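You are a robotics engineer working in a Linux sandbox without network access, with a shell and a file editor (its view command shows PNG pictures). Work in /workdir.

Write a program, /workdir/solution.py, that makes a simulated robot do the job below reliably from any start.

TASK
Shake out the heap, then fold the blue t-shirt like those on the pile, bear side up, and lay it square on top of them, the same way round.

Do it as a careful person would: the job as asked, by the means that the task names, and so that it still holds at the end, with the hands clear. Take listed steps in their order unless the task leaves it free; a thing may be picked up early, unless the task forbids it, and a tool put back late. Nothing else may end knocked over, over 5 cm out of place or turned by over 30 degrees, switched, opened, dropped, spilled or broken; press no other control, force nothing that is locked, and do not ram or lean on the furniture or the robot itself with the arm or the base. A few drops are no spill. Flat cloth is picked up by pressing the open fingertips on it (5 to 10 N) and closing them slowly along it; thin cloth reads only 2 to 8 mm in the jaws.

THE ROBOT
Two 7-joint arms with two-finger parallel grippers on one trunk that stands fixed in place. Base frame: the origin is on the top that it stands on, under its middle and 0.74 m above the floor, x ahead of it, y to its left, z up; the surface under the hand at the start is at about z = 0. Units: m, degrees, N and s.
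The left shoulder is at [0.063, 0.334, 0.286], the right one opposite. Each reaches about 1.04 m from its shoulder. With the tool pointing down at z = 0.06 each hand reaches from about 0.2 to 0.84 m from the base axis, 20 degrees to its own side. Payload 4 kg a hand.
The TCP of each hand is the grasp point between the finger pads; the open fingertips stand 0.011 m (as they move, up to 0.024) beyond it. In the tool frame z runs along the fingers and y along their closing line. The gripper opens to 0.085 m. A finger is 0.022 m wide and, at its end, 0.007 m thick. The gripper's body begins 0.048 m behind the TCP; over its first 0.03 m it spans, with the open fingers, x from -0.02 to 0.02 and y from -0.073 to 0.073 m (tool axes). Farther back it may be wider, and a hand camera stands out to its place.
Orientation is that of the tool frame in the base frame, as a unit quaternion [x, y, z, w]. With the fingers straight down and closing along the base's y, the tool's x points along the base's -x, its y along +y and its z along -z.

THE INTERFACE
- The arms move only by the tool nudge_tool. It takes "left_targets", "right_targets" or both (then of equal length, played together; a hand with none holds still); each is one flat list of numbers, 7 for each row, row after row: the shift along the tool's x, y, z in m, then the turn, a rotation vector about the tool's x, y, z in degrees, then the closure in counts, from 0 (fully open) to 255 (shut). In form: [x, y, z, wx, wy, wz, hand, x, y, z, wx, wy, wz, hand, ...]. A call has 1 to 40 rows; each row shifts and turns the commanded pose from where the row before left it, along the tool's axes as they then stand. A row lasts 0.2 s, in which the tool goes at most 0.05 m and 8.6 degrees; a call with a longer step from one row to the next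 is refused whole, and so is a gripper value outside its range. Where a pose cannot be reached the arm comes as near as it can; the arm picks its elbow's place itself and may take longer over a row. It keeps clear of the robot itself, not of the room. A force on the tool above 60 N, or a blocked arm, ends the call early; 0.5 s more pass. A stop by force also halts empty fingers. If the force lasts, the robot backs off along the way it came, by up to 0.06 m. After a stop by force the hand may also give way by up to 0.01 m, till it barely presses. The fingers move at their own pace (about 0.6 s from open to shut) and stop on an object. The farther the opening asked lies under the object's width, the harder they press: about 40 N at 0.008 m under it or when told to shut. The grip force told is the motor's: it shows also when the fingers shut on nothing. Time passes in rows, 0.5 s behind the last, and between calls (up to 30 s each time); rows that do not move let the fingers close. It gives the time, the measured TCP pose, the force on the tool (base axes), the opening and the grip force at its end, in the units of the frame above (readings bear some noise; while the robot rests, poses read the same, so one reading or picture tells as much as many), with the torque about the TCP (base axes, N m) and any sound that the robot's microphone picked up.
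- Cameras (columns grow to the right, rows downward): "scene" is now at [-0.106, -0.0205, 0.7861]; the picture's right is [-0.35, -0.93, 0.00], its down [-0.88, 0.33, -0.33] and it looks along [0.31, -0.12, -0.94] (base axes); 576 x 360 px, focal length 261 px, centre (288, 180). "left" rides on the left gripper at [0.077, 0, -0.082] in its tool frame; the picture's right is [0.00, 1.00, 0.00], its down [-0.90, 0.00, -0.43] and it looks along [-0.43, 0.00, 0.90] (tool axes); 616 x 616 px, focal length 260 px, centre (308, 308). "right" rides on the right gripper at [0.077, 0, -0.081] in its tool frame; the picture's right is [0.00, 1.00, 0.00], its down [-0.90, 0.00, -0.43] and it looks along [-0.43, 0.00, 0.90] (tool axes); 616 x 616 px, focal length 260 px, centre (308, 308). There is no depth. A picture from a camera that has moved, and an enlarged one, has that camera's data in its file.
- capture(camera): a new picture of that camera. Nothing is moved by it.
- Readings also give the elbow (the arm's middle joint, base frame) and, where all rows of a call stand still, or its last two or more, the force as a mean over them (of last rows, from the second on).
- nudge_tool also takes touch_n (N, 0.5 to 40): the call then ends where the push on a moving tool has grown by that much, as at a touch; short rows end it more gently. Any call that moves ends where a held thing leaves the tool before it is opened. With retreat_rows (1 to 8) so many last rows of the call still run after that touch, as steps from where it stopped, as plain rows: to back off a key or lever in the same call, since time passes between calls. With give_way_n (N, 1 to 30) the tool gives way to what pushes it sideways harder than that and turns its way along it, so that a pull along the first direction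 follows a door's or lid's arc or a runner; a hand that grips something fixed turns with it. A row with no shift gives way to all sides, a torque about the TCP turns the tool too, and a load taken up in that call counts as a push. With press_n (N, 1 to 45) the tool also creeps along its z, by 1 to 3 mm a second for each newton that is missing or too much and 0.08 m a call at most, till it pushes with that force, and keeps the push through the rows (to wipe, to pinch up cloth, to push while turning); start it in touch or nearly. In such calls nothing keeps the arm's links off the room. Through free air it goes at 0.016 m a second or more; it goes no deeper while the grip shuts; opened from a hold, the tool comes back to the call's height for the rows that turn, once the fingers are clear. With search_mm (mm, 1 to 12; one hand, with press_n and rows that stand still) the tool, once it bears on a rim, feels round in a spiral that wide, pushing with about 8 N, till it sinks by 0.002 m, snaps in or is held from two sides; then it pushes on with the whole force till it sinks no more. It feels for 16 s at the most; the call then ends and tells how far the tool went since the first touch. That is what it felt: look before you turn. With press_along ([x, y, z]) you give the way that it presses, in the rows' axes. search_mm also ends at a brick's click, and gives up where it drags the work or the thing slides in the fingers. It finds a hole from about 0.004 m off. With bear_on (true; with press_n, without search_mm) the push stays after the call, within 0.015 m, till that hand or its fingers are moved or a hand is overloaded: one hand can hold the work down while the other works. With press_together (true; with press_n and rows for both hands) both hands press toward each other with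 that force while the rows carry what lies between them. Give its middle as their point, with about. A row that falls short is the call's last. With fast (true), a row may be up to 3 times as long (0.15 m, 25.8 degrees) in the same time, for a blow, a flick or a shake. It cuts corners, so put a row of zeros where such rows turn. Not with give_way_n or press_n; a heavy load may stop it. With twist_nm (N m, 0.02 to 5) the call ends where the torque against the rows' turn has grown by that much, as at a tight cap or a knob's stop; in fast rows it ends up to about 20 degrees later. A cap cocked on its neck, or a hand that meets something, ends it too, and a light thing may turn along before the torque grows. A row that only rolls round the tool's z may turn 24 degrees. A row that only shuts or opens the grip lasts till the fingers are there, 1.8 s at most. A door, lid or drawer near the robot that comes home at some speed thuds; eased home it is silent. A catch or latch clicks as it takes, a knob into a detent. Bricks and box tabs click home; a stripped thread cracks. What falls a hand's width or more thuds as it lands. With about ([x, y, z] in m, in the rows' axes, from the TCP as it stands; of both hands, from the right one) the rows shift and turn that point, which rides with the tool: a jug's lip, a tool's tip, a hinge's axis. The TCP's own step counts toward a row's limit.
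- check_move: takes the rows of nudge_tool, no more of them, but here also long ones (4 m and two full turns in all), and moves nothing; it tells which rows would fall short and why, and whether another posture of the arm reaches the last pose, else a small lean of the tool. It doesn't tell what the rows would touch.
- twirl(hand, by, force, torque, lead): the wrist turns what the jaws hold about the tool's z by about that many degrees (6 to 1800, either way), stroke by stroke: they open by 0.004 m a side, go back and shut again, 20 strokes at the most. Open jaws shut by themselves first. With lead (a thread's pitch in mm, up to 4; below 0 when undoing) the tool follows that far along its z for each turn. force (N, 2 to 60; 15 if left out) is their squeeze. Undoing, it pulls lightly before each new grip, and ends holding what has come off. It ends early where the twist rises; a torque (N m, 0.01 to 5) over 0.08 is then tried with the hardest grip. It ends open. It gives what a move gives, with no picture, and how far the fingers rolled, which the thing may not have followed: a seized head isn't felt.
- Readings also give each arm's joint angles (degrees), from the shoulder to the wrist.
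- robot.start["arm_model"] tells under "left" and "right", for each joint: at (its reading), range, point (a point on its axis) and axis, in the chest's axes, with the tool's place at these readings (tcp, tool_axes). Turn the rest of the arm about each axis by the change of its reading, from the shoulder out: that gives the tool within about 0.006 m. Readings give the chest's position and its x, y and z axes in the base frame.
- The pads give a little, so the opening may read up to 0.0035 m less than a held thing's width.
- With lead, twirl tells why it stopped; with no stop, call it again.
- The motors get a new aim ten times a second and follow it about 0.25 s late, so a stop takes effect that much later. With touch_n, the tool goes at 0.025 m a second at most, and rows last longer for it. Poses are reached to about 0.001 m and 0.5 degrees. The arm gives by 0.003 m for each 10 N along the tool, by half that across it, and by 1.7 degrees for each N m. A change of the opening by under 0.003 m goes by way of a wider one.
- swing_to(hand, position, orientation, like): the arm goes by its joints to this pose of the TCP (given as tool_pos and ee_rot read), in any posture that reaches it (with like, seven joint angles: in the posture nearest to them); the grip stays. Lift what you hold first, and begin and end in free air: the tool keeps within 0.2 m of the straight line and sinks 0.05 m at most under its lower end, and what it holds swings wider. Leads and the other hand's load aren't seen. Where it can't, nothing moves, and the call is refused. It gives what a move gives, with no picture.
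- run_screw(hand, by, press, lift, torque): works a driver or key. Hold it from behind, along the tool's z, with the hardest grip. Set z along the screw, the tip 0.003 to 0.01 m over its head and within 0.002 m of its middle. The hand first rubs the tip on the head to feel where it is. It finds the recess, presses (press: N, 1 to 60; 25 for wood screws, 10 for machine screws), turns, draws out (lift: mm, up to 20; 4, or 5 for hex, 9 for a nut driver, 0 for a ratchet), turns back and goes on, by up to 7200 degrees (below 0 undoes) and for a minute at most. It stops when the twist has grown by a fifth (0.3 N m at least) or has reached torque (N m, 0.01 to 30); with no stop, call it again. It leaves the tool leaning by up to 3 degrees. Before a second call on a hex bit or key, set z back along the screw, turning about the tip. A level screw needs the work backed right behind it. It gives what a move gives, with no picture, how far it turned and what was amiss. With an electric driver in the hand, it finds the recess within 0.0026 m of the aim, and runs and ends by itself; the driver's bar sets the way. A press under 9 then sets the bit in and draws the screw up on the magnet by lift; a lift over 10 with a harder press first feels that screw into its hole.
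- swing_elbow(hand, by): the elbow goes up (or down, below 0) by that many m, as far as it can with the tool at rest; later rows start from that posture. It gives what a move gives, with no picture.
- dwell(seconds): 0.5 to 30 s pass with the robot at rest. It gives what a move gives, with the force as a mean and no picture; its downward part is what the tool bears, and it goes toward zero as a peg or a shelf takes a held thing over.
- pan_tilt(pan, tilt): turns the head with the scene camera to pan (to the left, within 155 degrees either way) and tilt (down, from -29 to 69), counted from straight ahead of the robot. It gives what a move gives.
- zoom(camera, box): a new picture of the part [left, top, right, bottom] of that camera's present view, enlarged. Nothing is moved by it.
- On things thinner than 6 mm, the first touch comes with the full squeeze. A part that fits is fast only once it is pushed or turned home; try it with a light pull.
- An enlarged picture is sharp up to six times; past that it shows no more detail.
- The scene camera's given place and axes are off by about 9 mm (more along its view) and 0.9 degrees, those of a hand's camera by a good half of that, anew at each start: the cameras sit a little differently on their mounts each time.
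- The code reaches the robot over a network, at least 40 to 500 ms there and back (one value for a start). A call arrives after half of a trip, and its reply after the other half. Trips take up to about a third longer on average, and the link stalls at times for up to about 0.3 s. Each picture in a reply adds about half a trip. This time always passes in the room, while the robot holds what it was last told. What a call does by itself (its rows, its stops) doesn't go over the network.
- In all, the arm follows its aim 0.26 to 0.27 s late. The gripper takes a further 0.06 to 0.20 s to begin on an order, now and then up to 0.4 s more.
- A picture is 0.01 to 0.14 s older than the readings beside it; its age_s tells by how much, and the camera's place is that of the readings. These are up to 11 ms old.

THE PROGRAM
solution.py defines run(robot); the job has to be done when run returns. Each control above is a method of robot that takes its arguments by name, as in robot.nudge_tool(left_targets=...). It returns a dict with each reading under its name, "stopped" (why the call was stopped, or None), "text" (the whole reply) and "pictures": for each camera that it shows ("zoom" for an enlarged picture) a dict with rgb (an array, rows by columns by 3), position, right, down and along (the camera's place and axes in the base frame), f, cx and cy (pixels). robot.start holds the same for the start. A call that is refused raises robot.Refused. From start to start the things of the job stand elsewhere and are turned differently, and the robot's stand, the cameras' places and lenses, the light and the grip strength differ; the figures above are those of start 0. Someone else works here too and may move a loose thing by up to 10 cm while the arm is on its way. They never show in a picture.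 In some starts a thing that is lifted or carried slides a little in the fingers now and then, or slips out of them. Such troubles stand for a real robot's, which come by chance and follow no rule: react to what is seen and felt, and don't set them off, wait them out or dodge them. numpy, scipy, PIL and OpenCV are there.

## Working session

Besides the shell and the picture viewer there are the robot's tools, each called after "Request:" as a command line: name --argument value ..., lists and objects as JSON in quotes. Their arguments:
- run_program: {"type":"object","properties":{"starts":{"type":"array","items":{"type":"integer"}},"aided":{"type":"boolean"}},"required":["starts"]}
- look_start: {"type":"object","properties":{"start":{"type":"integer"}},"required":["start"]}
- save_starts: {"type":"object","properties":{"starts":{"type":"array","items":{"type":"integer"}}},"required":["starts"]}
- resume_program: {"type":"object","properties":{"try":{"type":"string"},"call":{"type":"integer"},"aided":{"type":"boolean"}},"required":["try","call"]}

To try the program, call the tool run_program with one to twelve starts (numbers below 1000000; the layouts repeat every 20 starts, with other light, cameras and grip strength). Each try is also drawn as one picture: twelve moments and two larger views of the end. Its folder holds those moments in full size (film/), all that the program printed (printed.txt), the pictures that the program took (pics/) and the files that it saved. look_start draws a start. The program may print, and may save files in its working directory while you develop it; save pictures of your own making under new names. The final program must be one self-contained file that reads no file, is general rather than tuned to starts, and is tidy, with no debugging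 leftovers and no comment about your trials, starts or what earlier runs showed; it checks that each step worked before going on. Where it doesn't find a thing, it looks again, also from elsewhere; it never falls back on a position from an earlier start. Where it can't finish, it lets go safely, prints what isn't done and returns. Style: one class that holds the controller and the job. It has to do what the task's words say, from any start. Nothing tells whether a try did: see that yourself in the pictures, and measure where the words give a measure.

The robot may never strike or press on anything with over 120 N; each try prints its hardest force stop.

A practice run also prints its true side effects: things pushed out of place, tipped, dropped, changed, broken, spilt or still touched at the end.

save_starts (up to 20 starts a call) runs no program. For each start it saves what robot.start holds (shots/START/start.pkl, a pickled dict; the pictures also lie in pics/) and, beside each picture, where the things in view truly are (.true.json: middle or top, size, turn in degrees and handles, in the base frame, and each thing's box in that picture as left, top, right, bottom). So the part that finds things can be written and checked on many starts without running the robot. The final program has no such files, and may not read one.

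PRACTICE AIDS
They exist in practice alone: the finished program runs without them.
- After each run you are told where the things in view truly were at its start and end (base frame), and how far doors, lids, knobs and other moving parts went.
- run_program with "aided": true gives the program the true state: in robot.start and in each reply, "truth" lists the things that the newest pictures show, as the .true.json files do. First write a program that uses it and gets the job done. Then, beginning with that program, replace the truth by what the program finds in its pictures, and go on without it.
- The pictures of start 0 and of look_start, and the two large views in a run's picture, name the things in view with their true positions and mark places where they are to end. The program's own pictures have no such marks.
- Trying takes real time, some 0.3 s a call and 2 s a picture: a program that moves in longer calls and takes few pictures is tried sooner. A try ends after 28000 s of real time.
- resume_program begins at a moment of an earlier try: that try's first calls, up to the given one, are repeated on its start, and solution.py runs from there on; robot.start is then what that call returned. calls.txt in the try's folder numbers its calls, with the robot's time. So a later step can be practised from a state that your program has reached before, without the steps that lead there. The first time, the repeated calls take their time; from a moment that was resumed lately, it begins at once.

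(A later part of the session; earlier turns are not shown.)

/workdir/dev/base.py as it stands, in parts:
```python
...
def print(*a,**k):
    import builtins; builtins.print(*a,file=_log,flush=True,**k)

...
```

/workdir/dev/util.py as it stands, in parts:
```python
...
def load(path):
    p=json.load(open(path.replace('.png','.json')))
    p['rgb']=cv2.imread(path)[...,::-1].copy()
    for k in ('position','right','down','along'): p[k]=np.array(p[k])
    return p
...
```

View /workdir/pics/a.png

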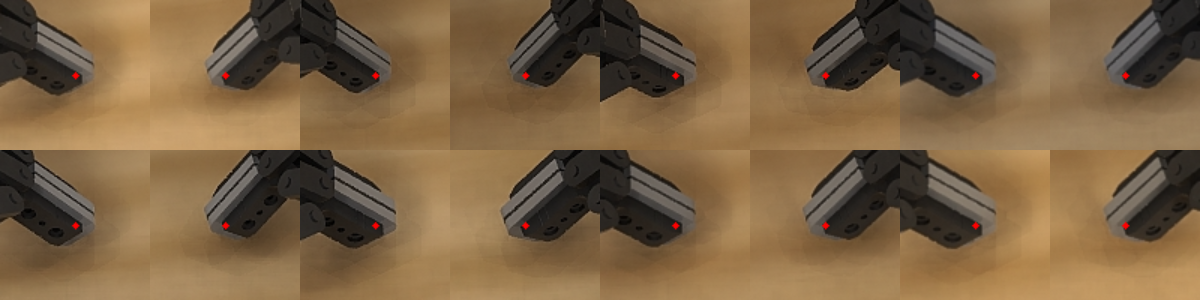

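Request:
run_program --starts '[0,1,2,13,14,5]' --aided true

```text
start 0: the program ran to its end; ended at 266 s after 128 calls; force stops 0; side effects: none; picture: runs/010_start0/film.png
truly, at the start (base frame, m): blue t-shirt middle [0.109, -0.093, 0.032], its own corners (two of the hem, then the upper outer ends) [[0.105, -0.014, 0.001], [0.114, -0.086, 0.001], [0.011, -0.142, 0.001], [0.186, -0.038, 0.001]], the middle of its top edge [0.087, -0.177, 0.005], 20% lying open; folded blue t-shirt middle [0.07, -0.556, 0.04], turned -79.0 degrees; folded blue t-shirt middle [0.081, -0.544, 0.019], turned -82.0 degrees; stacking board middle [0.075, -0.55, 0.005], turned -81.0 degrees
truly, at the end (base frame, m): blue t-shirt middle [0.468, -0.053, 0.007], its own corners (two of the hem, then the upper outer ends) [[0.248, -0.197, 0.002], [0.279, 0.122, 0.002], [0.56, 0.172, 0.005], [0.547, -0.28, 0.004]], the middle of its top edge [0.537, -0.053, 0.002], 75% lying open; guest towel middle [0.347, 0.449, 0.023], its own corners [[0.472, 0.478, 0.001], [0.359, 0.491, 0.004], [0.201, 0.506, 0.003], [0.334, 0.407, 0.017]], 18% lying open; folded blue t-shirt middle [0.081, -0.544, 0.019], turned -82.0 degrees; folded blue t-shirt middle [0.07, -0.556, 0.04], turned -79.0 degrees; stacking board middle [0.075, -0.55, 0.005], turned -81.0 degrees
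.py", line 345, in travel
    raise failure
  File "solution.py", line 341, in travel
    self.swing(hand, posture)
    ~~~~~~~~~~^^^^^^^^^^^^^^^
  File "solution.py", line 335, in swing
    raise Trouble(f"the {hand} arm took another posture")
<run_path>.Trouble: the right arm took another posture

start 1: the program ran to its end; ended at 202 s after 97 calls; force stops 0; side effects: none; picture: runs/010_start1/film.png
truly, at the start (base frame, m): blue t-shirt middle [0.041, -0.137, 0.032], its own corners (two of the hem, then the upper outer ends) [[0.046, -0.216, 0.001], [0.036, -0.144, 0.001], [0.139, -0.088, 0.001], [-0.036, -0.192, 0.001]], the middle of its top edge [0.063, -0.053, 0.005], 21% lying open; folded blue t-shirt middle [-0.011, -0.568, 0.04], turned -112.0 degrees
truly, at the end (base frame, m): blue t-shirt middle [0.363, -0.056, 0.013], its own corners (two of the hem, then the upper outer ends) [[0.35, 0.048, 0.001], [0.318, -0.04, 0.001], [0.364, -0.295, 0.019], [0.404, 0.144, 0.001]], the middle of its top edge [0.364, -0.092, 0.004], 39% lying open; guest towel middle [0.297, 0.399, 0.023], its own corners [[0.422, 0.428, 0.001], [0.309, 0.441, 0.004], [0.151, 0.456, 0.003], [0.284, 0.357, 0.017]], 18% lying open
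.py", line 345, in travel
    raise failure
  File "solution.py", line 341, in travel
    self.swing(hand, posture)
    ~~~~~~~~~~^^^^^^^^^^^^^^^
  File "solution.py", line 335, in swing
    raise Trouble(f"the {hand} arm took another posture")
<run_path>.Trouble: the right arm took another posture

start 2: the program ran to its end; ended at 113 s after 60 calls; force stops 0; side effects: none; picture: runs/010_start2/film.png
truly, at the start (base frame, m): blue t-shirt middle [0.191, -0.187, 0.032], its own corners (two of the hem, then the upper outer ends) [[0.195, -0.266, 0.001], [0.186, -0.194, 0.001], [0.289, -0.138, 0.001], [0.114, -0.242, 0.001]], the middle of its top edge [0.213, -0.103, 0.005], 21% lying open; folded blue t-shirt middle [0.253, -0.599, 0.04], turned -69.0 degrees; folded blue t-shirt middle [0.261, -0.591, 0.019], turned -72.0 degrees; stacking board middle [0.256, -0.593, 0.005], turned -71.0 degrees
truly, at the end (base frame, m): blue t-shirt middle [0.191, -0.187, 0.032], its own corners (two of the hem, then the upper outer ends) [[0.195, -0.266, 0.001], [0.186, -0.194, 0.001], [0.289, -0.138, 0.001], [0.114, -0.242, 0.001]], the middle of its top edge [0.213, -0.103, 0.005], 21% lying open; guest towel middle [0.447, 0.349, 0.023], its own corners [[0.572, 0.378, 0.001], [0.459, 0.39, 0.004], [0.301, 0.406, 0.003], [0.434, 0.306, 0.017]], 18% lying open
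.py", line 345, in travel
    raise failure
  File "solution.py", line 341, in travel
    self.swing(hand, posture)
    ~~~~~~~~~~^^^^^^^^^^^^^^^
  File "solution.py", line 335, in swing
    raise Trouble(f"the {hand} arm took another posture")
<run_path>.Trouble: the right arm took another posture

start 13: the program ran to its end; ended at 268 s after 123 calls; force stops 0; side effects: tee is still touched; picture: runs/010_start13/film.png
truly, at the start (base frame, m): blue t-shirt middle [0.041, -0.137, 0.032], its own corners (two of the hem, then the upper outer ends) [[0.045, -0.216, 0.001], [0.036, -0.144, 0.001], [0.139, -0.088, 0.001], [-0.036, -0.192, 0.001]], the middle of its top edge [0.063, -0.053, 0.005], 21% lying open; folded blue t-shirt middle [0.074, -0.551, 0.04], turned -76.0 degrees; folded blue t-shirt middle [0.084, -0.539, 0.019], turned -78.0 degrees; stacking board middle [0.078, -0.546, 0.005], turned -77.0 degrees
truly, at the end (base frame, m): blue t-shirt middle [0.347, -0.036, 0.226], its own corners (two of the hem, then the upper outer ends) [[0.337, 0.093, 0.399], [0.335, -0.148, 0.395], [0.32, -0.18, 0.111], [0.311, 0.119, 0.099]], the middle of its top edge [0.348, -0.044, 0.021], 13% lying open
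g(hand, self.inverse(hand, posture[None], rows[hand][0], 4)[0][0])
    ~~~~~~~~~~^^^^^^^^^^^^^^^^^^^^^^^^^^^^^^^^^^^^^^^^^^^^^^^^^^^^^^^^^^^^^^^^^
  File "solution.py", line 335, in swing
    raise Trouble(f"the {hand} arm took another posture")
<run_path>.Trouble: the left arm took another posture

start 14: the program ran to its end; ended at 196 s after 94 calls; force stops 0; side effects: tee is still touched; picture: runs/010_start14/film.png
truly, at the start (base frame, m): blue t-shirt middle [0.159, -0.043, 0.032], its own corners (two of the hem, then the upper outer ends) [[0.155, 0.036, 0.001], [0.164, -0.036, 0.001], [0.061, -0.092, 0.001], [0.236, 0.012, 0.001]], the middle of its top edge [0.137, -0.127, 0.005], 20% lying open; folded blue t-shirt middle [0.194, -0.525, 0.04], turned -91.0 degrees; folded blue t-shirt middle [0.204, -0.523, 0.019], turned -94.0 degrees; stacking board middle [0.199, -0.52, 0.005], turned -93.0 degrees
truly, at the end (base frame, m): blue t-shirt middle [0.286, 0.252, 0.153], its own corners (two of the hem, then the upper outer ends) [[0.288, 0.272, 0.011], [0.33, 0.285, 0.087], [0.301, 0.23, 0.361], [0.306, 0.168, 0.001]], the middle of its top edge [0.354, 0.267, 0.184], 14% lying open; folded blue t-shirt middle [0.194, -0.525, 0.04], turned -91.0 degrees; folded blue t-shirt middle [0.204, -0.523, 0.019], turned -94.0 degrees; stacking board middle [0.199, -0.52, 0.005], turned -93.0 degrees
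^^^^^^^^^^^^^^^^^^^^^^^^^^^^^^^^^^^^^^^^^^^^^^^^^^^^^^^^^^^^^^^^^^^^^^
  File "solution.py", line 484, in move
    raise Trouble(stopped or f"the {astray[0]} hand fell short")
<run_path>.Trouble: stopped in row 6 (right hand): the held thing left the tool; the commanded pose is now the measured one

start 5: the program ran to its end; ended at 175 s after 82 calls; force stops 0; side effects: none; picture: runs/010_start5/film.png
truly, at the start (base frame, m): blue t-shirt middle [0.041, -0.137, 0.032], its own corners (two of the hem, then the upper outer ends) [[0.046, -0.216, 0.001], [0.036, -0.144, 0.001], [0.139, -0.088, 0.001], [-0.036, -0.192, 0.001]], the middle of its top edge [0.063, -0.053, 0.005], 21% lying open
truly, at the end (base frame, m): blue t-shirt middle [0.362, -0.077, 0.013], its own corners (two of the hem, then the upper outer ends) [[0.336, 0.036, 0.001], [0.311, -0.059, 0.001], [0.384, -0.331, 0.005], [0.406, 0.122, 0.001]], the middle of its top edge [0.397, -0.112, 0.002], 40% lying open; guest towel middle [0.297, 0.399, 0.023], its own corners [[0.422, 0.428, 0.001], [0.309, 0.441, 0.004], [0.151, 0.456, 0.003], [0.284, 0.357, 0.017]], 18% lying open
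.py", line 345, in travel
    raise failure
  File "solution.py", line 341, in travel
    self.swing(hand, posture)
    ~~~~~~~~~~^^^^^^^^^^^^^^^
  File "solution.py", line 335, in swing
    raise Trouble(f"the {hand} arm took another posture")
<run_path>.Trouble: the right arm took another posture
```

```bash
cd /workdir; cut -c1-220 runs/010_start2/log.txt | head -100
```

```text
[1] pan_tilt real 0.5 t=1.3 _run_code
[2] capture real 0.5 t=1.3 capture<survey
   truth {'own_corners': [[0.195, -0.266, 0.001], [0.186, -0.194, 0.001], [0.289, -0.138, 0.001], [0.114, -0.242, 0.001]], 'neck': [0.213, -0.103, 0.005], 'lies_open': 0.21, 'top_z': 0.111}
wall 0.73
[3] swing_to real 0.6 t=2.8 duck | r [0.3342, -0.4864, 0.2703] w 0.0851 F [-0.5, -0.4, 0.8] q [6, 10, 44, 105, -8, 75, -147] m 0.027 dq 0
   route 3 cpu 0.19
[4] swing_to real 1.0 t=5.3 park | l [0.4894, -0.135, 0.166] w 0.0849 F [0.5, 0.4, 0.4] q [35, 56, -33, 49, 25, 82, 117] m 0.061 dq 0
[5] swing_to real 1.0 t=7.5 park | l [0.4417, -0.2138, 0.1755] w 0.0849 F [-0.7, 0.2, -0.1] q [28, 61, -64, 59, 48, 72, 96] m 0.070 dq 2
[6] swing_to real 1.2 t=10.5 park | l [0.5925, 0.1153, 0.1423] w 0.0849 F [0.0, 0.6, 0.7] q [-2, 58, -60, 68, 50, 81, 104] m 0.049 dq 3
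[7] swing_to real 1.2 t=13.5 park | l [0.5402, 0.4449, 0.1334] w 0.0849 F [0.3, -0.5, 0.2] q [-33, 57, -59, 78, 54, 90, 111] m 0.055 dq 3
[8] swing_to real 1.0 t=15.6 park | l [0.5601, 0.5597, 0.1998] w 0.0849 F [0.8, 0.1, 0.6] q [-56, 64, -87, 71, 64, 96, 119] m 0.048 dq 4
   route 3 cpu 0.03
[9] swing_to real 1.1 t=18.4 park | r [0.3079, -0.542, 0.2211] w 0.0851 F [-0.3, 0.2, -0.3] q [-7, 27, 28, 99, 7, 80, -110] m 0.042 dq 1
[10] swing_to real 1.1 t=21.1 park | r [0.2876, -0.598, 0.1622] w 0.0851 F [-0.2, -0.4, -0.6] q [-23, 43, 7, 92, 23, 85, -74] m 0.034 dq 1
[11] swing_to real 1.7 t=25.1 park | r [0.3305, -0.5765, 0.1888] w 0.0851 F [0.7, -0.2, 0.2] q [-32, 40, -19, 91, 34, 92, -12] m 0.046 dq 1
[12] swing_to real 1.5 t=29.0 park | r [0.3775, -0.5624, 0.2427] w 0.0851 F [0.2, -0.1, 1.2] q [-43, 38, -47, 90, 46, 99, 47] m 0.040 dq 1
[13] swing_to real 1.3 t=31.8 park | r [0.4792, -0.5502, 0.2046] w 0.0851 F [-1.4, -0.1, -0.8] q [-49, 51, -66, 80, 55, 96, 84] m 0.046 dq 3
[14] swing_to real 1.0 t=34.4 park | r [0.5601, -0.5597, 0.2002] w 0.0851 F [0.0, 0.3, -0.2] q [-56, 64, -87, 71, 65, 96, 119] m 0.048 dq 4
[15] capture real 0.6 t=34.4 capture<survey
   truth {'own_corners': [[0.195, -0.266, 0.001], [0.186, -0.194, 0.001], [0.289, -0.138, 0.001], [0.114, -0.242, 0.001]], 'neck': [0.213, -0.103, 0.005], 'lies_open': 0.21, 'top_z': 0.111}
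   plan room 0.007 cpu 0.05
   plan room -1.000 cpu 0.04
   plan room -1.000 cpu 0.04
   plan room -1.000 cpu 0.03
   plan room -1.000 cpu 0.04
[16] swing_to real 1.1 t=37.5 approach<calibrate | l [0.6025, 0.402, 0.1583] w 0.0849 F [-0.7, -0.1, -0.2] q [-45, 67, -79, 68, 47, 85, 100] m 0.048 dq 0
[17] swing_to real 0.7 t=39.4 approach<calibrate | l [0.6281, 0.2504, 0.1399] w 0.0849 F [0.0, -1.1, -0.2] q [-34, 70, -70, 66, 28, 74, 83] m 0.007 dq 1
[18] nudge_tool real 0.9 t=41.4 calibrate | l [0.6294, 0.2499, 0.0513] w 0.0 F [0.3, 0.4, 0.0] q [-34, 76, -66, 68, 31, 66, 85] m 0.007 e 1.9
[19] zoom real 0.6 t=41.4 close_up<sight_fingertips<calibrate
   truth {'own_corners': [[0.195, -0.266, 0.001], [0.186, -0.194, 0.001], [0.289, -0.138, 0.001], [0.114, -0.242, 0.001]], 'neck': [0.213, -0.103, 0.005], 'lies_open': 0.21, 'top_z': 0.111}
[20] nudge_tool real 0.7 t=43.1 calibrate | l [0.6271, 0.2507, 0.1416] w 0.0 F [0.0, -0.5, -0.5] q [-35, 69, -69, 66, 28, 74, 82] m 0.009 e 2.0
   plan room 0.003 cpu 0.05
   plan room -1.000 cpu 0.04
   plan room -1.000 cpu 0.03
   plan room -1.000 cpu 0.04
   plan room -1.000 cpu 0.04
[21] swing_to real 1.2 t=45.7 approach<calibrate | r [0.632, -0.3996, 0.1402] w 0.0851 F [-0.1, -0.4, -0.4] q [-43, 76, -76, 52, 35, 90, 94] m 0.003 dq 2
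[22] nudge_tool real 0.9 t=47.8 calibrate | r [0.6305, -0.4009, 0.0487] w 0.0 F [0.1, -0.3, -0.3] q [-44, 82, -72, 55, 38, 83, 97] m 0.004 e 2.2
[23] zoom real 0.6 t=47.8 close_up<sight_fingertips<calibrate
   truth {'own_corners': [[0.195, -0.266, 0.001], [0.186, -0.194, 0.001], [0.289, -0.138, 0.001], [0.114, -0.242, 0.001]], 'neck': [0.213, -0.103, 0.005], 'lies_open': 0.21, 'top_z': 0.111}
[24] nudge_tool real 0.7 t=49.4 calibrate | r [0.6317, -0.4011, 0.1396] w 0.0 F [0.3, -0.1, 0.2] q [-43, 75, -75, 52, 35, 90, 94] m 0.004 e 1.2
   plan room -1.000 cpu 0.04
   plan room -1.000 cpu 0.04
   plan room 0.015 cpu 0.05
[25] swing_to real 1.3 t=51.9 approach<calibrate | l [0.4058, 0.1003, 0.1361] w 0.0 F [0.3, -0.3, 0.0] q [-30, 71, -84, 100, 38, 65, 61] m 0.111 dq 2
[26] swing_to real 1.2 t=54.4 approach<calibrate | l [0.1795, 0.1008, 0.1397] w 0.0 F [-0.5, 0.5, 0.0] q [-25, 74, -100, 133, 51, 57, 38] m 0.023 dq 2
[27] nudge_tool real 1.3 t=56.6 calibrate | l [0.1801, 0.0999, 0.0493] w 0.0 F [0.8, -0.5, 0.6] q [-22, 82, -84, 136, 69, 50, 36] m 0.015 e 0.7
[28] zoom real 0.5 t=56.6 close_up<sight_fingertips<calibrate
   truth {'own_corners': [[0.195, -0.266, 0.001], [0.186, -0.194, 0.001], [0.289, -0.138, 0.001], [0.114, -0.242, 0.001]], 'neck': [0.213, -0.103, 0.005], 'lies_open': 0.21, 'top_z': 0.111}
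[29] nudge_tool real 1.1 t=59.1 calibrate | l [0.1805, 0.1, 0.1391] w 0.0 F [-0.7, 0.7, -0.6] q [-25, 74, -100, 133, 51, 57, 38] m 0.024 e 1.0
   plan room 0.046 cpu 0.05
[30] swing_to real 1.1 t=61.0 approach<calibrate | r [0.5516, -0.3885, 0.1455] w 0.0 F [0.1, 0.3, -0.1] q [-55, 71, -78, 75, 33, 80, 88] m 0.086 dq 2
[31] swing_to real 1.1 t=62.9 approach<calibrate | r [0.4498, -0.3652, 0.147] w 0.0 F [0.6, -0.2, -0.4] q [-66, 68, -83, 98, 34, 71, 80] m 0.113 dq 1
[32] swing_to real 1.0 t=64.8 approach<calibrate | r [0.3255, -0.3324, 0.1397] w 0.0 F [0.7, 0.0, 0.2] q [-79, 66, -88, 122, 36, 61, 73] m 0.053 dq 1
[33] nudge_tool real 1.0 t=67.0 calibrate | r [0.3268, -0.332, 0.05] w 0.0 F [0.4, 0.1, -0.4] q [-75, 74, -75, 124, 48, 53, 72] m 0.047 e 0.8
[34] zoom real 0.6 t=67.0 close_up<sight_fingertips<calibrate
   truth {'own_corners': [[0.195, -0.266, 0.001], [0.186, -0.194, 0.001], [0.289, -0.138, 0.001], [0.114, -0.242, 0.001]], 'neck': [0.213, -0.103, 0.005], 'lies_open': 0.21, 'top_z': 0.111}
[35] nudge_tool real 0.8 t=68.5 calibrate | r [0.3251, -0.3328, 0.142] w 0.0 F [0.3, -0.7, 0.2] q [-79, 65, -88, 122, 35, 62, 73] m 0.054 e 2.3
   plan room 0.065 cpu 0.05
[36] swing_to real 1.2 t=71.0 approach<calibrate | l [0.3996, 0.0497, 0.1397] w 0.0 F [-0.3, 0.2, -0.1] q [-29, 62, -81, 114, 48, 40, 32] m 0.073 dq 2
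[37] nudge_tool real 1.0 t=73.3 calibrate | l [0.3992, 0.0496, 0.0509] w 0.0 F [-0.2, 0.7, 0.1] q [-25, 67, -67, 117, 59, 27, 30] m 0.065 e 1.3
[38] zoom real 0.6 t=73.3 close_up<sight_fingertips<calibrate
   truth {'own_corners': [[0.195, -0.266, 0.001], [0.186, -0.194, 0.001], [0.289, -0.138, 0.001], [0.114, -0.242, 0.001]], 'neck': [0.213, -0.103, 0.005], 'lies_open': 0.21, 'top_z': 0.111}
[39] nudge_tool real 0.9 t=75.0 calibrate | l [0.3999, 0.0494, 0.1415] w 0.0 F [0.1, 0.9, -0.5] q [-29, 62, -81, 114, 48, 39, 32] m 0.073 e 1.6
   plan room 0.064 cpu 0.05
[40] swing_to real 0.9 t=76.7 approach<calibrate | r [0.4004, -0.2503, 0.1395] w 0.0 F [0.8, 0.3, 0.4] q [-60, 64, -83, 115, 35, 54, 65] m 0.071 dq 0
[41] nudge_tool real 1.0 t=78.8 calibrate | r [0.4009, -0.2494, 0.0522] w 0.0 F [-0.4, -0.4, 0.4] q [-56, 70, -71, 117, 44, 44, 66] m 0.065 e 2.5
[42] zoom real 0.6 t=78.8 close_up<sight_fingertips<calibrate
   truth {'own_corners': [[0.195, -0.266, 0.001], [0.186, -0.194, 0.001], [0.289, -0.138, 0.001], [0.114, -0.242, 0.001]], 'neck': [0.213, -0.103, 0.005], 'lies_open': 0.21, 'top_z': 0.111}
[43] nudge_tool real 0.7 t=80.3 calibrate | r [0.4014, -0.2521, 0.1412] w 0.0 F [-0.9, -0.2, 0.5] q [-60, 63, -83, 114, 35, 54, 66] m 0.072 e 2.8
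   NOTE calibration [ 0.005  0.009  0.011  0.005 -0.001  0.003] [-0.081 -0.511  0.255 -0.423  0.93   0.172 -0.39   0.435  0.223  0.11  -0.928  0.189]
[44] capture real 0.6 t=80.3 capture<survey
   truth {'own_corners': [[0.195, -0.266, 0.001], [0.186, -0.194, 0.001], [0.289, -0.138, 0.001], [0.114, -0.242, 0.001]], 'neck': [0.213, -0.103, 0.005], 'lies_open': 0.21, 'top_z': 0.111}
wall 0.722
[45] swing_to real 1.6 t=84.0 park<look | l [0.5629, 0.2718, 0.1568] w 0.0 F [0.3, -0.7, -0.5] q [-43, 64, -85, 94, 57, 68, 75] m 0.101 dq 1
[46] swing_to real 1.5 t=87.2 park<look | l [0.5514, 0.5605, 0.1997] w 0.0 F [0.5, 0.2, -0.1] q [-58, 64, -87, 73, 64, 95, 119] m 0.051 dq 4
[47] swing_to real 1.3 t=89.4 park<look | r [0.5109, -0.3929, 0.1554] w 0.0 F [0.4, -0.3, 0.7] q [-59, 63, -85, 94, 49, 74, 93] m 0.105 dq 2
[48] swing_to real 1.1 t=91.6 park<look | r [0.5523, -0.56, 0.1997] w 0.0 F [0.4, 0.7, -0.3] q [-57, 64, -88, 73, 65, 95, 118] m 0.050 dq 3
[49] zoom real 0.6 t=91.6 close_up<look
   truth {'own_corners': [[0.195, -0.266, 0.001], [0.186, -0.194, 0.001], [0.289, -0.138, 0.001], [0.114, -0.242, 0.001]], 'neck': [0.213, -0.103, 0.005], 'lies_open': 0.21, 'top_z': 0.111}
   plan room 0.029 cpu 0.16
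[50] swing_to real 1.6 t=95.0 approach<pinch | r [0.596, -0.2639, 0.2632] w 0.0 F [-0.1, 0.1, -0.2] q [-50, 63, -88, 81, 32, 66, 82] m 0.067 dq 1
[51] swing_to real 1.6 t=97.8 approach<pinch | r [0.5843, -0.0702, 0.4002] w 0.0 F [0.2, -0.7, 0.0] q [-43, 63, -90, 90, 2, 38, 44] m 0.078 dq 1
[52] swing_to real 1.4 t=100.5 approach<pinch | r [0.5997, 0.013, 0.4692] w 0.0 F [-0.8, -0.4, -0.4] q [-36, 62, -92, 98, -30, 9, 8] m 0.039 dq 1
[53] swing_to real 2.0 t=103.4 approach<pinch | r [0.5975, 0.0432, 0.3868] w 0.0 F [0.5, -0.2, -0.8] q [-29, 60, -91, 106, -59, -17, -33] m 0.065 dq 3
[54] swing_to real 1.5 t=106.0 approach<pinch | r [0.4832, 0.0097, 0.2217] w 0.0 F [0.8, -0.3, -0.6] q [-22, 62, -96, 114, -91, -51, -67] m 0.073 dq 3
[55] swing_to real 1.9 t=108.6 approach<pinch | r [0.2914, -0.1389, 0.1355] w 0.0 F [-0.2, 0.4, -0.5] q [-16, 55, -91, 123, -126, -72, -101] m 0.034 dq 5
[56] swing_to real 0.5 t=109.5 approach<pinch | r [0.2914, -0.1386, 0.1354] w 0.0 F [-0.1, -0.6, 0.1] q [-16, 55, -91, 123, -126, -72, -101] m 0.035 dq 5
[57] swing_to real 0.5 t=110.4 approach<pinch | r [0.2915, -0.1386, 0.1354] w 0.0 F [0.4, 0.7, -0.3] q [-16, 55, -91, 123, -126, -72, -101] m 0.035 dq 5
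[58] swing_to real 0.5 t=111.3 approach<pinch | r [0.2915, -0.1386, 0.1354] w 0.0 F [-0.7, 0.2, 0.2] q [-16, 55, -91, 123, -126, -72, -101] m 0.035 dq 5
[59] swing_to real 0.4 t=112.2 approach<pinch | r [0.2915, -0.1386, 0.1354] w 0.0 F [0.2, -0.1, 0.5] q [-16, 55, -91, 123, -126, -72, -101] m 0.035 dq 5
[60] swing_to real 0.7 t=113.0 approach<pinch | r [0.2915, -0.1386, 0.1354] w 0.0 F [0.0, -0.1, 1.1] q [-16, 55, -91, 123, -126, -72, -101] m 0.035 dq 5
Traceback (most recent call last):
  File "solution.py", line 815, in run
    try: main(b)
         ~~~~^^^
  File "solution.py", line 824, in main
    b.draw_out(b.look())
    ~~~~~~~~~~^^^^^^^^^^
  File "solution.py", line 716, in draw_out
```

View /workdir/runs/010_start0/film.png

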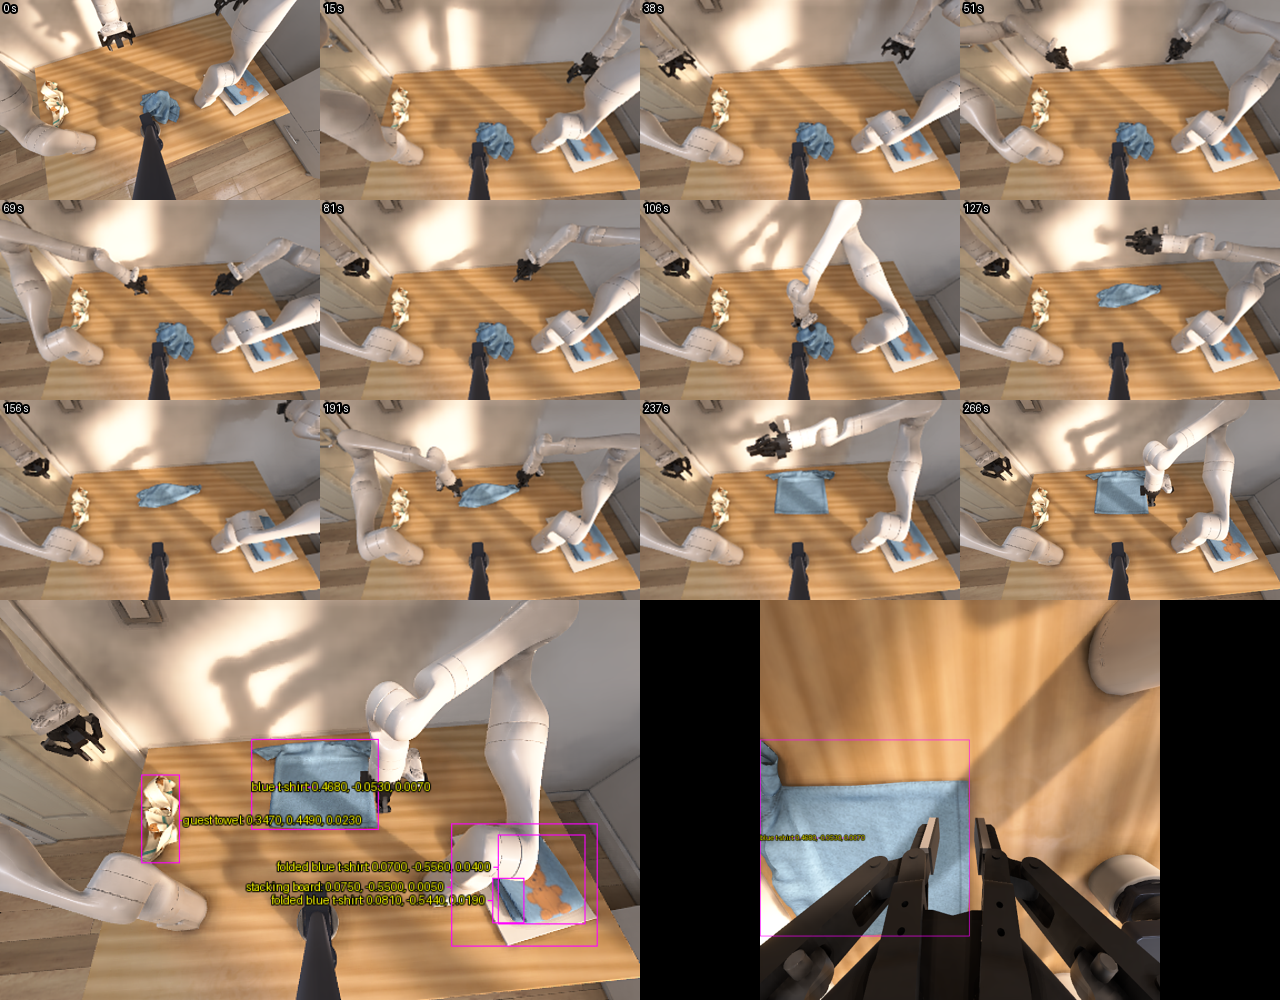

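```bash
cd /workdir && for s in 13 14; do grep -v "plan room\|swing_to.*\(park\|approach\)" runs/010_start$s/log.txt | sed -n '/calibration/,$p' | cut -c1-330 | grep -v "^  File\|^    "; done
```

```text
   NOTE calibration [ 0.008  0.004  0.003  0.004 -0.003 -0.01 ] [-0.551 -0.509  0.114 -0.173  1.614  0.28  -0.254  0.269  0.48   0.14  -0.529 -0.055]
[41] capture real 0.6 t=66.3 capture<survey
   truth {'own_corners': [[0.045, -0.216, 0.001], [0.036, -0.144, 0.001], [0.139, -0.088, 0.001], [-0.036, -0.192, 0.001]], 'neck': [0.063, -0.053, 0.005], 'lies_open': 0.21, 'top_z': 0.111}
wall 0.5720000000000001
[46] zoom real 0.5 t=75.8 close_up<look
   truth {'own_corners': [[0.045, -0.216, 0.001], [0.036, -0.144, 0.001], [0.139, -0.088, 0.001], [-0.036, -0.192, 0.001]], 'neck': [0.063, -0.053, 0.005], 'lies_open': 0.21, 'top_z': 0.111}
[53] nudge_tool real 2.6 t=93.6 pinch<draw_out | r [0.141, -0.0879, 0.0295] w 0.0387 F [0.3, -0.5, 0.1] q [7, 65, -70, 130, -123, -48, -114] m 0.033 e 0.7
[54] nudge_tool real 11.9 t=96.6 pinch<draw_out | r [0.1392, -0.0874, 0.0265] w 0.004 F [0.2, 1.1, 6.4] q [8, 65, -70, 130, -122, -47, -115] m 0.031 e 4.1
[55] nudge_tool real 24.5 t=102.1 draw_out | r [0.3654, 0.0487, 0.4969] w 0.004 F [0.3, -0.2, -1.6] q [-17, 86, -141, 115, -94, -54, -21] m 0.034 e 4.8
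[56] nudge_tool real 16.0 t=105.1 shake<draw_out | r [0.3645, 0.0465, 0.4975] w 0.004 F [0.8, -1.1, -0.6] q [-17, 85, -141, 115, -94, -54, -21] m 0.035 e 5.0
[57] nudge_tool real 22.5 t=110.5 draw_out | r [0.361, -0.2802, 0.0367] w 0.004 F [-0.8, 1.3, 2.4] q [-44, 96, -106, 130, -99, -96, 4] m 0.033 e 3.5
[58] nudge_tool real 8.8 t=112.7 let_go<draw_out | r [0.3635, -0.2815, 0.1361] w 0.028 F [-0.2, -0.4, -0.1] q [-44, 84, -117, 124, -114, -99, 4] m 0.040 e 4.4
   route 3 cpu 0.07
   route 2 cpu 0.02
[68] zoom real 0.5 t=135.2 close_up<look
   truth {'own_corners': [[0.275, 0.056, 0.001], [0.357, -0.102, 0.001], [0.36, -0.321, 0.017], [0.398, 0.123, 0.02]], 'neck': [0.417, -0.094, 0.016], 'lies_open': 0.39, 'top_z': 0.048}
   route 3 cpu 0.13
[71] REFUSED swing_to it found no way there; nothing moved
   route 3 cpu 0.09
   route 2 cpu 0.11
   route 3 cpu 0.17
[88] nudge_tool real 3.1 t=181.6 pinch<hoist<shake_out | l [0.4041, 0.1078, 0.0302] w 0.0387 F [0.0, 0.0, 0.7] q [-18, 76, -83, 116, -100, -68, -2] m 0.048 e 1.7 | r [0.3717, -0.3266, 0.0303] w 0.0388 F [-0.3, 0.8, 0.5] q [-52, 73, -84, 130, -100, -70, 9] m 0.031 e 1.0
[89] nudge_tool real 14.7 t=185.0 pinch<hoist<shake_out | l [0.4044, 0.1066, 0.027] w 0.0037 F [-0.5, -0.8, 6.0] q [-18, 76, -83, 116, -99, -67, -2] m 0.046 e 4.2 | r [0.3726, -0.3255, 0.0261] w 0.0028 F [-1.5, -0.7, 5.2] q [-51, 73, -84, 130, -100, -70, 10] m 0.032 e 3.9
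[90] nudge_tool real 18.4 t=187.8 hoist<shake_out | l [0.3401, 0.1887, 0.4189] w 0.0037 F [-0.1, 0.1, -0.8] q [-56, 84, -136, 109, -147, -70, 18] m 0.041 e 2.3 | r [0.3399, -0.2468, 0.4174] w 0.0028 F [0.2, 0.8, 0.1] q [-68, 81, -128, 105, -160, -74, 35] m 0.032 e 3.6
[91] nudge_tool real 14.6 t=190.2 hoist<shake_out STOP stopped in row 9 (left hand): the force on the tool changed by as much as was asked; the commanded pose now lies on the row's line, as far along as the tool got | l [0.3405, 0.2208, 0.4184] w 0.0037 F [0.4, -2.2, 0.3] q [-59, 87, -138, 107, -149, -75, 20] m 0.041 e 29.3 | r 
[92] nudge_tool real 4.7 t=191.0 hoist<shake_out | l [0.3417, 0.2113, 0.4191] w 0.0037 F [-0.1, -1.3, 0.4] q [-58, 86, -138, 108, -148, -74, 20] m 0.040 e 1.0 | r [0.3425, -0.2711, 0.4205] w 0.0028 F [-0.1, 0.8, -0.3] q [-69, 82, -129, 102, -161, -79, 36] m 0.030 e 0.7
[93] nudge_tool real 13.6 t=193.3 shake<hoist<shake_out | l [0.3412, 0.2123, 0.4199] w 0.0037 F [0.4, -0.8, -0.6] q [-58, 86, -137, 107, -149, -74, 20] m 0.039 e 1.5 | r [0.3445, -0.2699, 0.4214] w 0.0028 F [-0.1, 0.7, 0.3] q [-69, 81, -129, 101, -161, -79, 36] m 0.030 e 3.1
[94] dwell real 7.3 t=194.8 shake_out
[95] zoom real 0.9 t=194.8 close_up<look_hanging<shake_out
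   truth {'own_corners': [[0.358, 0.13, 0.126], [0.361, -0.169, 0.12], [0.342, -0.25, 0.418], [0.337, 0.204, 0.402]], 'neck': [0.367, -0.019, 0.381], 'lies_open': 0.17, 'top_z': 0.445}
   NOTE hanging 0.4821072196254501 0.304 0.000696
[96] nudge_tool real 24.9 t=200.3 shake_out | l [0.4948, 0.2121, 0.0338] w 0.0037 F [-0.2, -0.7, -0.2] q [-35, 81, -88, 113, -94, -73, 12] m 0.015 e 1.8 | r [0.4935, -0.2708, 0.0357] w 0.0028 F [0.8, 2.0, -0.1] q [-41, 75, -83, 113, -98, -68, 19] m 0.016 e 0.9
[97] nudge_tool real 8.5 t=202.6 let_go<shake_out | l [0.4943, 0.2119, 0.1402] w 0.0283 F [-0.1, 0.0, 0.0] q [-36, 71, -98, 108, -107, -80, 16] m 0.016 e 0.9 | r [0.4939, -0.2705, 0.141] w 0.0282 F [0.3, -0.2, 0.6] q [-43, 65, -93, 108, -112, -75, 25] m 0.016 e 1.1
   route 2 cpu 0.07
   route 3 cpu 0.07
[114] zoom real 0.6 t=237.3 close_up<look
   truth {'own_corners': [[0.221, 0.137, 0.002], [0.227, -0.169, 0.002], [0.499, -0.26, 0.007], [0.489, 0.213, 0.013]], 'neck': [0.511, -0.029, 0.002], 'lies_open': 0.72, 'top_z': 0.037}
[120] nudge_tool real 3.5 t=254.4 pinch<hoist<shake_out | l [0.2346, 0.1244, 0.0308] w 0.0382 F [1.1, -0.1, 0.2] q [5, 87, -98, 136, 80, 95, 128] m 0.011 e 1.3 | r [0.2415, -0.1564, 0.0306] w 0.0384 F [0.6, 0.7, -0.6] q [-1, 62, -76, 140, 79, 63, -41] m 0.007 e 1.4
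[121] nudge_tool real 34.7 t=262.8 pinch<hoist<shake_out | l [0.2345, 0.1242, 0.0265] w 0.0038 F [1.5, -0.6, 6.1] q [5, 87, -97, 136, 81, 94, 127] m 0.010 e 3.6 | r [0.2425, -0.1565, 0.0264] w 0.0071 F [-0.3, -0.5, 5.5] q [0, 62, -76, 140, 80, 62, -41] m 0.006 e 4.1
[122] nudge_tool real 16.9 t=266.8 hoist<shake_out | l [0.3439, 0.1085, 0.4153] w 0.0038 F [-0.3, -0.2, -0.2] q [-29, 93, -154, 113, 59, 80, 170] m 0.005 e 5.5 | r [0.3421, -0.1696, 0.4162] w 0.0039 F [0.0, 0.7, -0.2] q [-54, 84, -134, 110, 34, 67, 18] m 0.042 e 4.0
[123] swing_to real 3.7 t=267.9 make_room<hoist | l [0.3418, 0.1106, 0.42] w 0.0038 F [-0.3, 0.7, -0.2] q [-33, 91, -150, 113, 56, 76, 173] m -0.003 dq 12
Traceback (most recent call last):
<run_path>.Trouble: the left arm took another posture

   NOTE calibration [-0.002  0.004  0.014 -0.    -0.01  -0.007] [-0.498  0.089  0.411 -0.273  0.735 -0.478 -0.168  0.223 -0.072  0.25  -0.395  0.238]
[46] capture real 0.6 t=74.1 capture<survey
   truth {'own_corners': [[0.155, 0.036, 0.001], [0.164, -0.036, 0.001], [0.061, -0.092, 0.001], [0.236, 0.012, 0.001]], 'neck': [0.137, -0.127, 0.005], 'lies_open': 0.2, 'top_z': 0.111}
wall 0.672
[51] zoom real 0.5 t=84.5 close_up<look
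   truth {'own_corners': [[0.155, 0.036, 0.001], [0.164, -0.036, 0.001], [0.061, -0.092, 0.001], [0.236, 0.012, 0.001]], 'neck': [0.137, -0.127, 0.005], 'lies_open': 0.2, 'top_z': 0.111}
[58] nudge_tool real 2.2 t=102.2 pinch<draw_out | r [0.2417, 0.0162, 0.0305] w 0.0387 F [-0.1, 0.0, 0.7] q [20, 67, -75, 118, -103, -67, -104] m 0.047 e 1.7
[59] nudge_tool real 41.5 t=111.6 pinch<draw_out | r [0.242, 0.0169, 0.0267] w 0.0062 F [0.8, -0.2, 4.7] q [20, 67, -74, 118, -102, -66, -104] m 0.045 e 4.0
[60] nudge_tool real 23.5 t=116.5 draw_out | r [0.4397, 0.0513, 0.498] w 0.0032 F [-0.4, 0.5, -1.5] q [-18, 86, -137, 103, -103, -53, -4] m 0.037 e 2.4
[61] nudge_tool real 11.8 t=119.4 shake<draw_out | r [0.4346, 0.0489, 0.4978] w 0.0032 F [-0.1, -0.4, -0.7] q [-18, 86, -137, 104, -103, -52, -4] m 0.038 e 5.9
[62] nudge_tool real 25.1 t=125.0 draw_out | r [0.439, -0.2812, 0.039] w 0.0032 F [-0.5, 1.2, 0.8] q [-44, 89, -99, 119, -96, -88, 15] m 0.060 e 1.9
[63] nudge_tool real 10.4 t=127.6 let_go<draw_out | r [0.4412, -0.2819, 0.1387] w 0.028 F [-0.4, 1.2, 0.4] q [-44, 79, -109, 114, -109, -93, 16] m 0.056 e 2.6
   route 3 cpu 0.04
[71] zoom real 0.5 t=144.8 close_up<look
   truth {'own_corners': [[0.452, 0.0, 0.038], [0.361, 0.11, 0.002], [0.445, 0.126, 0.001], [0.436, -0.301, 0.017]], 'neck': [0.499, -0.079, 0.001], 'lies_open': 0.36, 'top_z': 0.047}
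   route 2 cpu 0.05
   route 2 cpu 0.08
[86] nudge_tool real 3.2 t=178.3 pinch<hoist<shake_out | l [0.4406, 0.1161, 0.0311] w 0.0389 F [0.4, -0.6, -0.3] q [-20, 78, -84, 112, -99, -70, -2] m 0.054 e 2.5 | r [0.4603, -0.3045, 0.0287] w 0.038 F [0.7, 0.5, 0.4] q [-45, 73, -80, 113, -106, -68, 28] m 0.049 e 5.7
[87] nudge_tool real 15.2 t=181.7 pinch<hoist<shake_out | l [0.4412, 0.1135, 0.027] w 0.004 F [-1.2, -0.6, 6.1] q [-20, 78, -84, 112, -98, -70, -2] m 0.045 e 4.0 | r [0.4605, -0.3043, 0.0276] w 0.0013 F [-2.5, -0.1, 8.3] q [-45, 73, -79, 114, -106, -67, 28] m 0.047 e 6.0
[88] nudge_tool real 21.6 t=184.7 hoist<shake_out | l [0.422, 0.1744, 0.4196] w 0.004 F [-0.4, -1.0, -0.6] q [-51, 85, -134, 103, -138, -69, 23] m 0.040 e 4.0 | r [0.4219, -0.24, 0.4189] w 0.0009 F [-0.9, 0.5, 0.3] q [-64, 79, -124, 98, -154, -70, 42] m 0.042 e 3.1
[89] nudge_tool real 24.7 t=188.8 hoist<shake_out STOP stopped in row 15 (left hand): the force on the tool changed by as much as was asked; the commanded pose now lies on the row's line, as far along as the tool got | l [0.4202, 0.2463, 0.4186] w 0.004 F [0.0, -1.7, -0.3] q [-57, 88, -138, 98, -141, -79, 28] m 0.039 e 4.0 | r [
[90] nudge_tool real 4.3 t=189.8 hoist<shake_out | l [0.4195, 0.2383, 0.4192] w 0.004 F [-1.0, -0.6, -1.1] q [-56, 87, -137, 99, -141, -78, 28] m 0.039 e 1.2 | r [0.4202, -0.298, 0.4193] w 0.0009 F [0.3, 1.5, -0.1] q [-71, 82, -128, 98, -152, -73, 46] m 0.039 e 0.9
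[91] nudge_tool real 8.8 t=192.1 shake<hoist<shake_out | l [0.4229, 0.2346, 0.4193] w 0.004 F [0.6, -1.0, 0.0] q [-56, 87, -137, 99, -141, -77, 28] m 0.039 e 4.2 | r [0.4216, -0.2983, 0.4194] w 0.0009 F [-0.6, 0.9, -0.2] q [-71, 82, -128, 98, -152, -73, 46] m 0.040 e 1.9
[92] dwell real 4.1 t=193.6 shake_out
[93] zoom real 0.8 t=193.6 close_up<look_hanging<shake_out
   truth {'own_corners': [[0.414, -0.145, 0.098], [0.439, 0.159, 0.127], [0.424, 0.224, 0.4], [0.428, -0.259, 0.41]], 'neck': [0.442, -0.002, 0.336], 'lies_open': 0.15, 'top_z': 0.434}
   NOTE hanging 0.535100981804212 0.342 0.0
[94] nudge_tool real 7.4 t=195.5 shake_out STOP stopped in row 6 (right hand): the held thing left the tool; the commanded pose is now the measured one | l [0.3062, 0.2365, 0.3817] w 0.004 F [-0.8, 0.5, -1.3] q [-59, 84, -136, 107, -152, -83, 17] m 0.034 e 448.7 | r [0.3038, -0.3011, 0.3817] w 0.0 F [0.3, -0.6, 0.5] q [-75, 78, 
Traceback (most recent call last):
<run_path>.Trouble: stopped in row 6 (right hand): the held thing left the tool; the commanded pose is now the measured one
```

View /workdir/runs/010_start13/film.png

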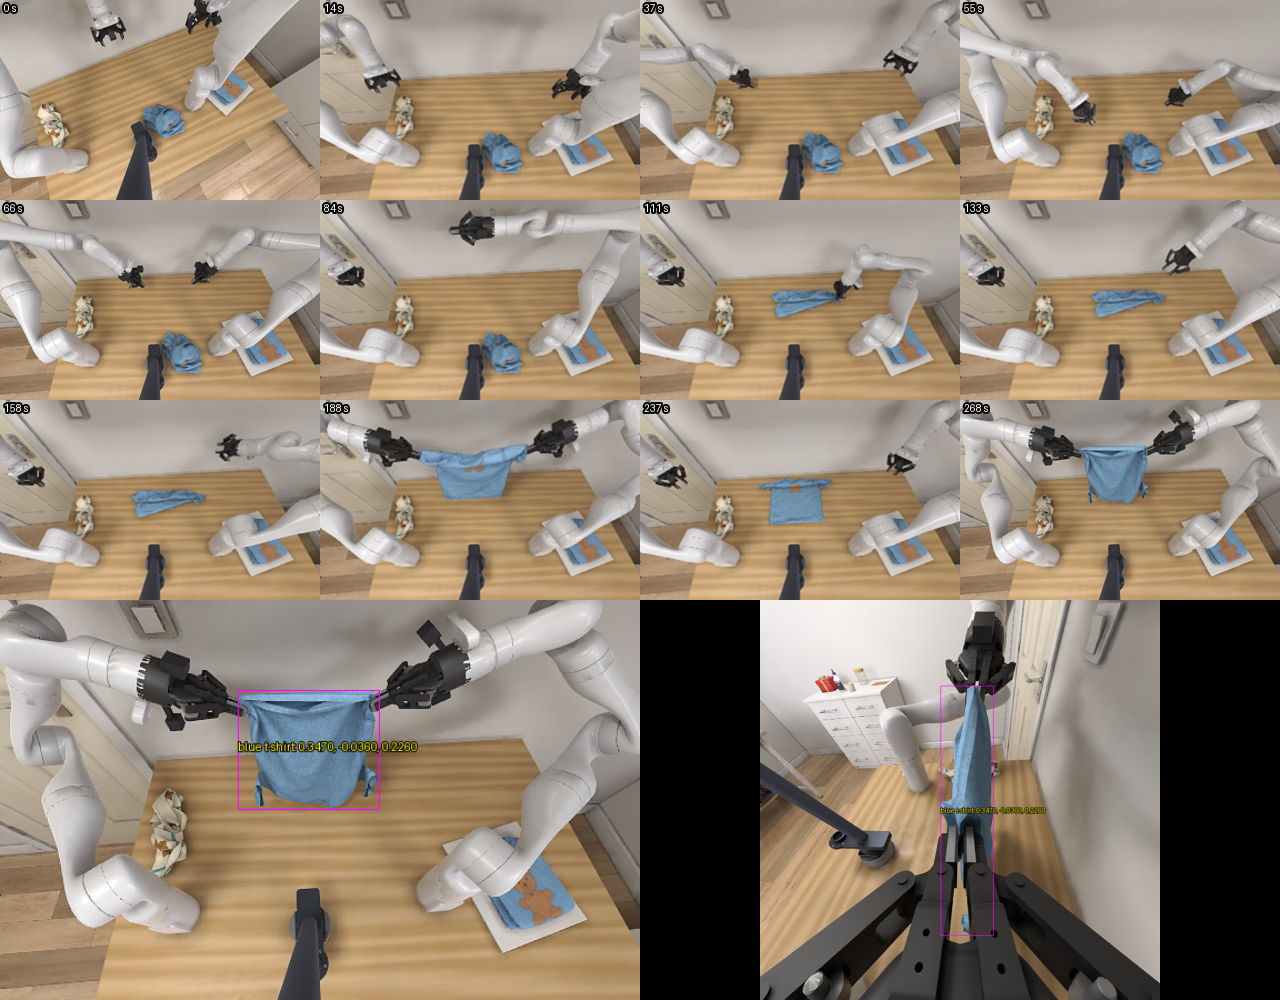

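```bash
cd /workdir && sed -n '50,56p;123p' runs/010_start13/calls.txt | cut -c1-400; grep -h "dq" runs/010_start*/log.txt | awk '{print $NF}' | sort -n | uniq -c; grep -h "dq \([7-9]\|[1-9][0-9]\)$" runs/010_start*/log.txt | cut -c1-200; grep -h REFUSED runs/010*/log.txt; python3 -c "
import pickle;m=pickle.load(open('shots/0/start.pkl','rb'))['arm_model'];print(m['right']['range'],m['left']['range'])"
```

```text
50 86.9 s swing_to
51 89.5 s swing_to
52 92.1 s swing_to
53 93.6 s nudge_tool
54 96.6 s nudge_tool
55 102.1 s nudge_tool
56 105.1 s nudge_tool
     42 0
    114 1
     74 2
     58 3
     36 4
     38 5
      5 6
      1 7
      1 8
      2 12
      1 38
      1 46
      1 55
      1 64
      1 68
[66] swing_to real 1.6 t=127.4 park<look | r [0.4732, -0.0977, 0.3402] w 0.0281 F [0.4, 1.4, -0.2] q [-56, 84, -105, 130, -80, -18, 71] m 0.033 dq 8
[67] swing_to real 2.5 t=131.6 park<look | r [0.4992, -0.1203, 0.4519] w 0.0281 F [0.8, -0.5, -0.1] q [-58, 46, -70, 122, -91, 50, 108] m 0.045 dq 46
[77] swing_to real 1.4 t=159.5 park<look | r [0.4496, -0.2579, 0.4952] w 0.0286 F [0.0, 0.0, -0.4] q [-88, 67, -104, 119, -38, 31, 66] m 0.051 dq 7
[85] swing_to real 1.8 t=179.2 approach<pinch | r [0.4735, -0.1314, 0.4508] w 0.0286 F [-0.5, 1.1, -0.4] q [-64, 43, -72, 130, -98, 51, 49] m 0.026 dq 64
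[87] swing_to real 1.1 t=183.5 approach<pinch | r [0.4539, -0.1065, 0.4365] w 0.0286 F [-1.0, 1.0, -0.1] q [-52, 29, -52, 132, -99, 68, 33] m 0.000 dq 55
[60] swing_to real 2.7 t=118.7 park<look | r [0.2678, 0.1099, 0.3012] w 0.028 F [-0.4, 0.2, 0.1] q [-20, 85, -94, 122, -140, -12, 27] m 0.040 dq 38
[73] swing_to real 3.7 t=147.9 approach<pinch | r [0.491, -0.4901, 0.4487] w 0.028 F [-0.7, -0.6, -0.3] q [-90, 41, -42, 121, -89, 82, 119] m 0.055 dq 68
[123] swing_to real 3.7 t=267.9 make_room<hoist | l [0.3418, 0.1106, 0.42] w 0.0038 F [-0.3, 0.7, -0.2] q [-33, 91, -150, 113, 56, 76, 173] m -0.003 dq 12
[13] swing_to real 0.9 t=25.7 park | r [0.2492, -0.2723, 0.2303] w 0.0851 F [0.3, -1.1, -0.1] q [0, -1, -24, 124, 6, 67, 91] m 0.047 dq 12
[71] REFUSED swing_to it found no way there; nothing moved
[[-175.0, 175.0], [-126.0, 126.0], [-175.0, 175.0], [2.0, 145.0], [-175.0, 175.0], [-117.0, 117.0], [-175.0, 175.0]] [[-175.0, 175.0], [-126.0, 126.0], [-175.0, 175.0], [2.0, 145.0], [-175.0, 175.0], [-117.0, 117.0], [-175.0, 175.0]]
```

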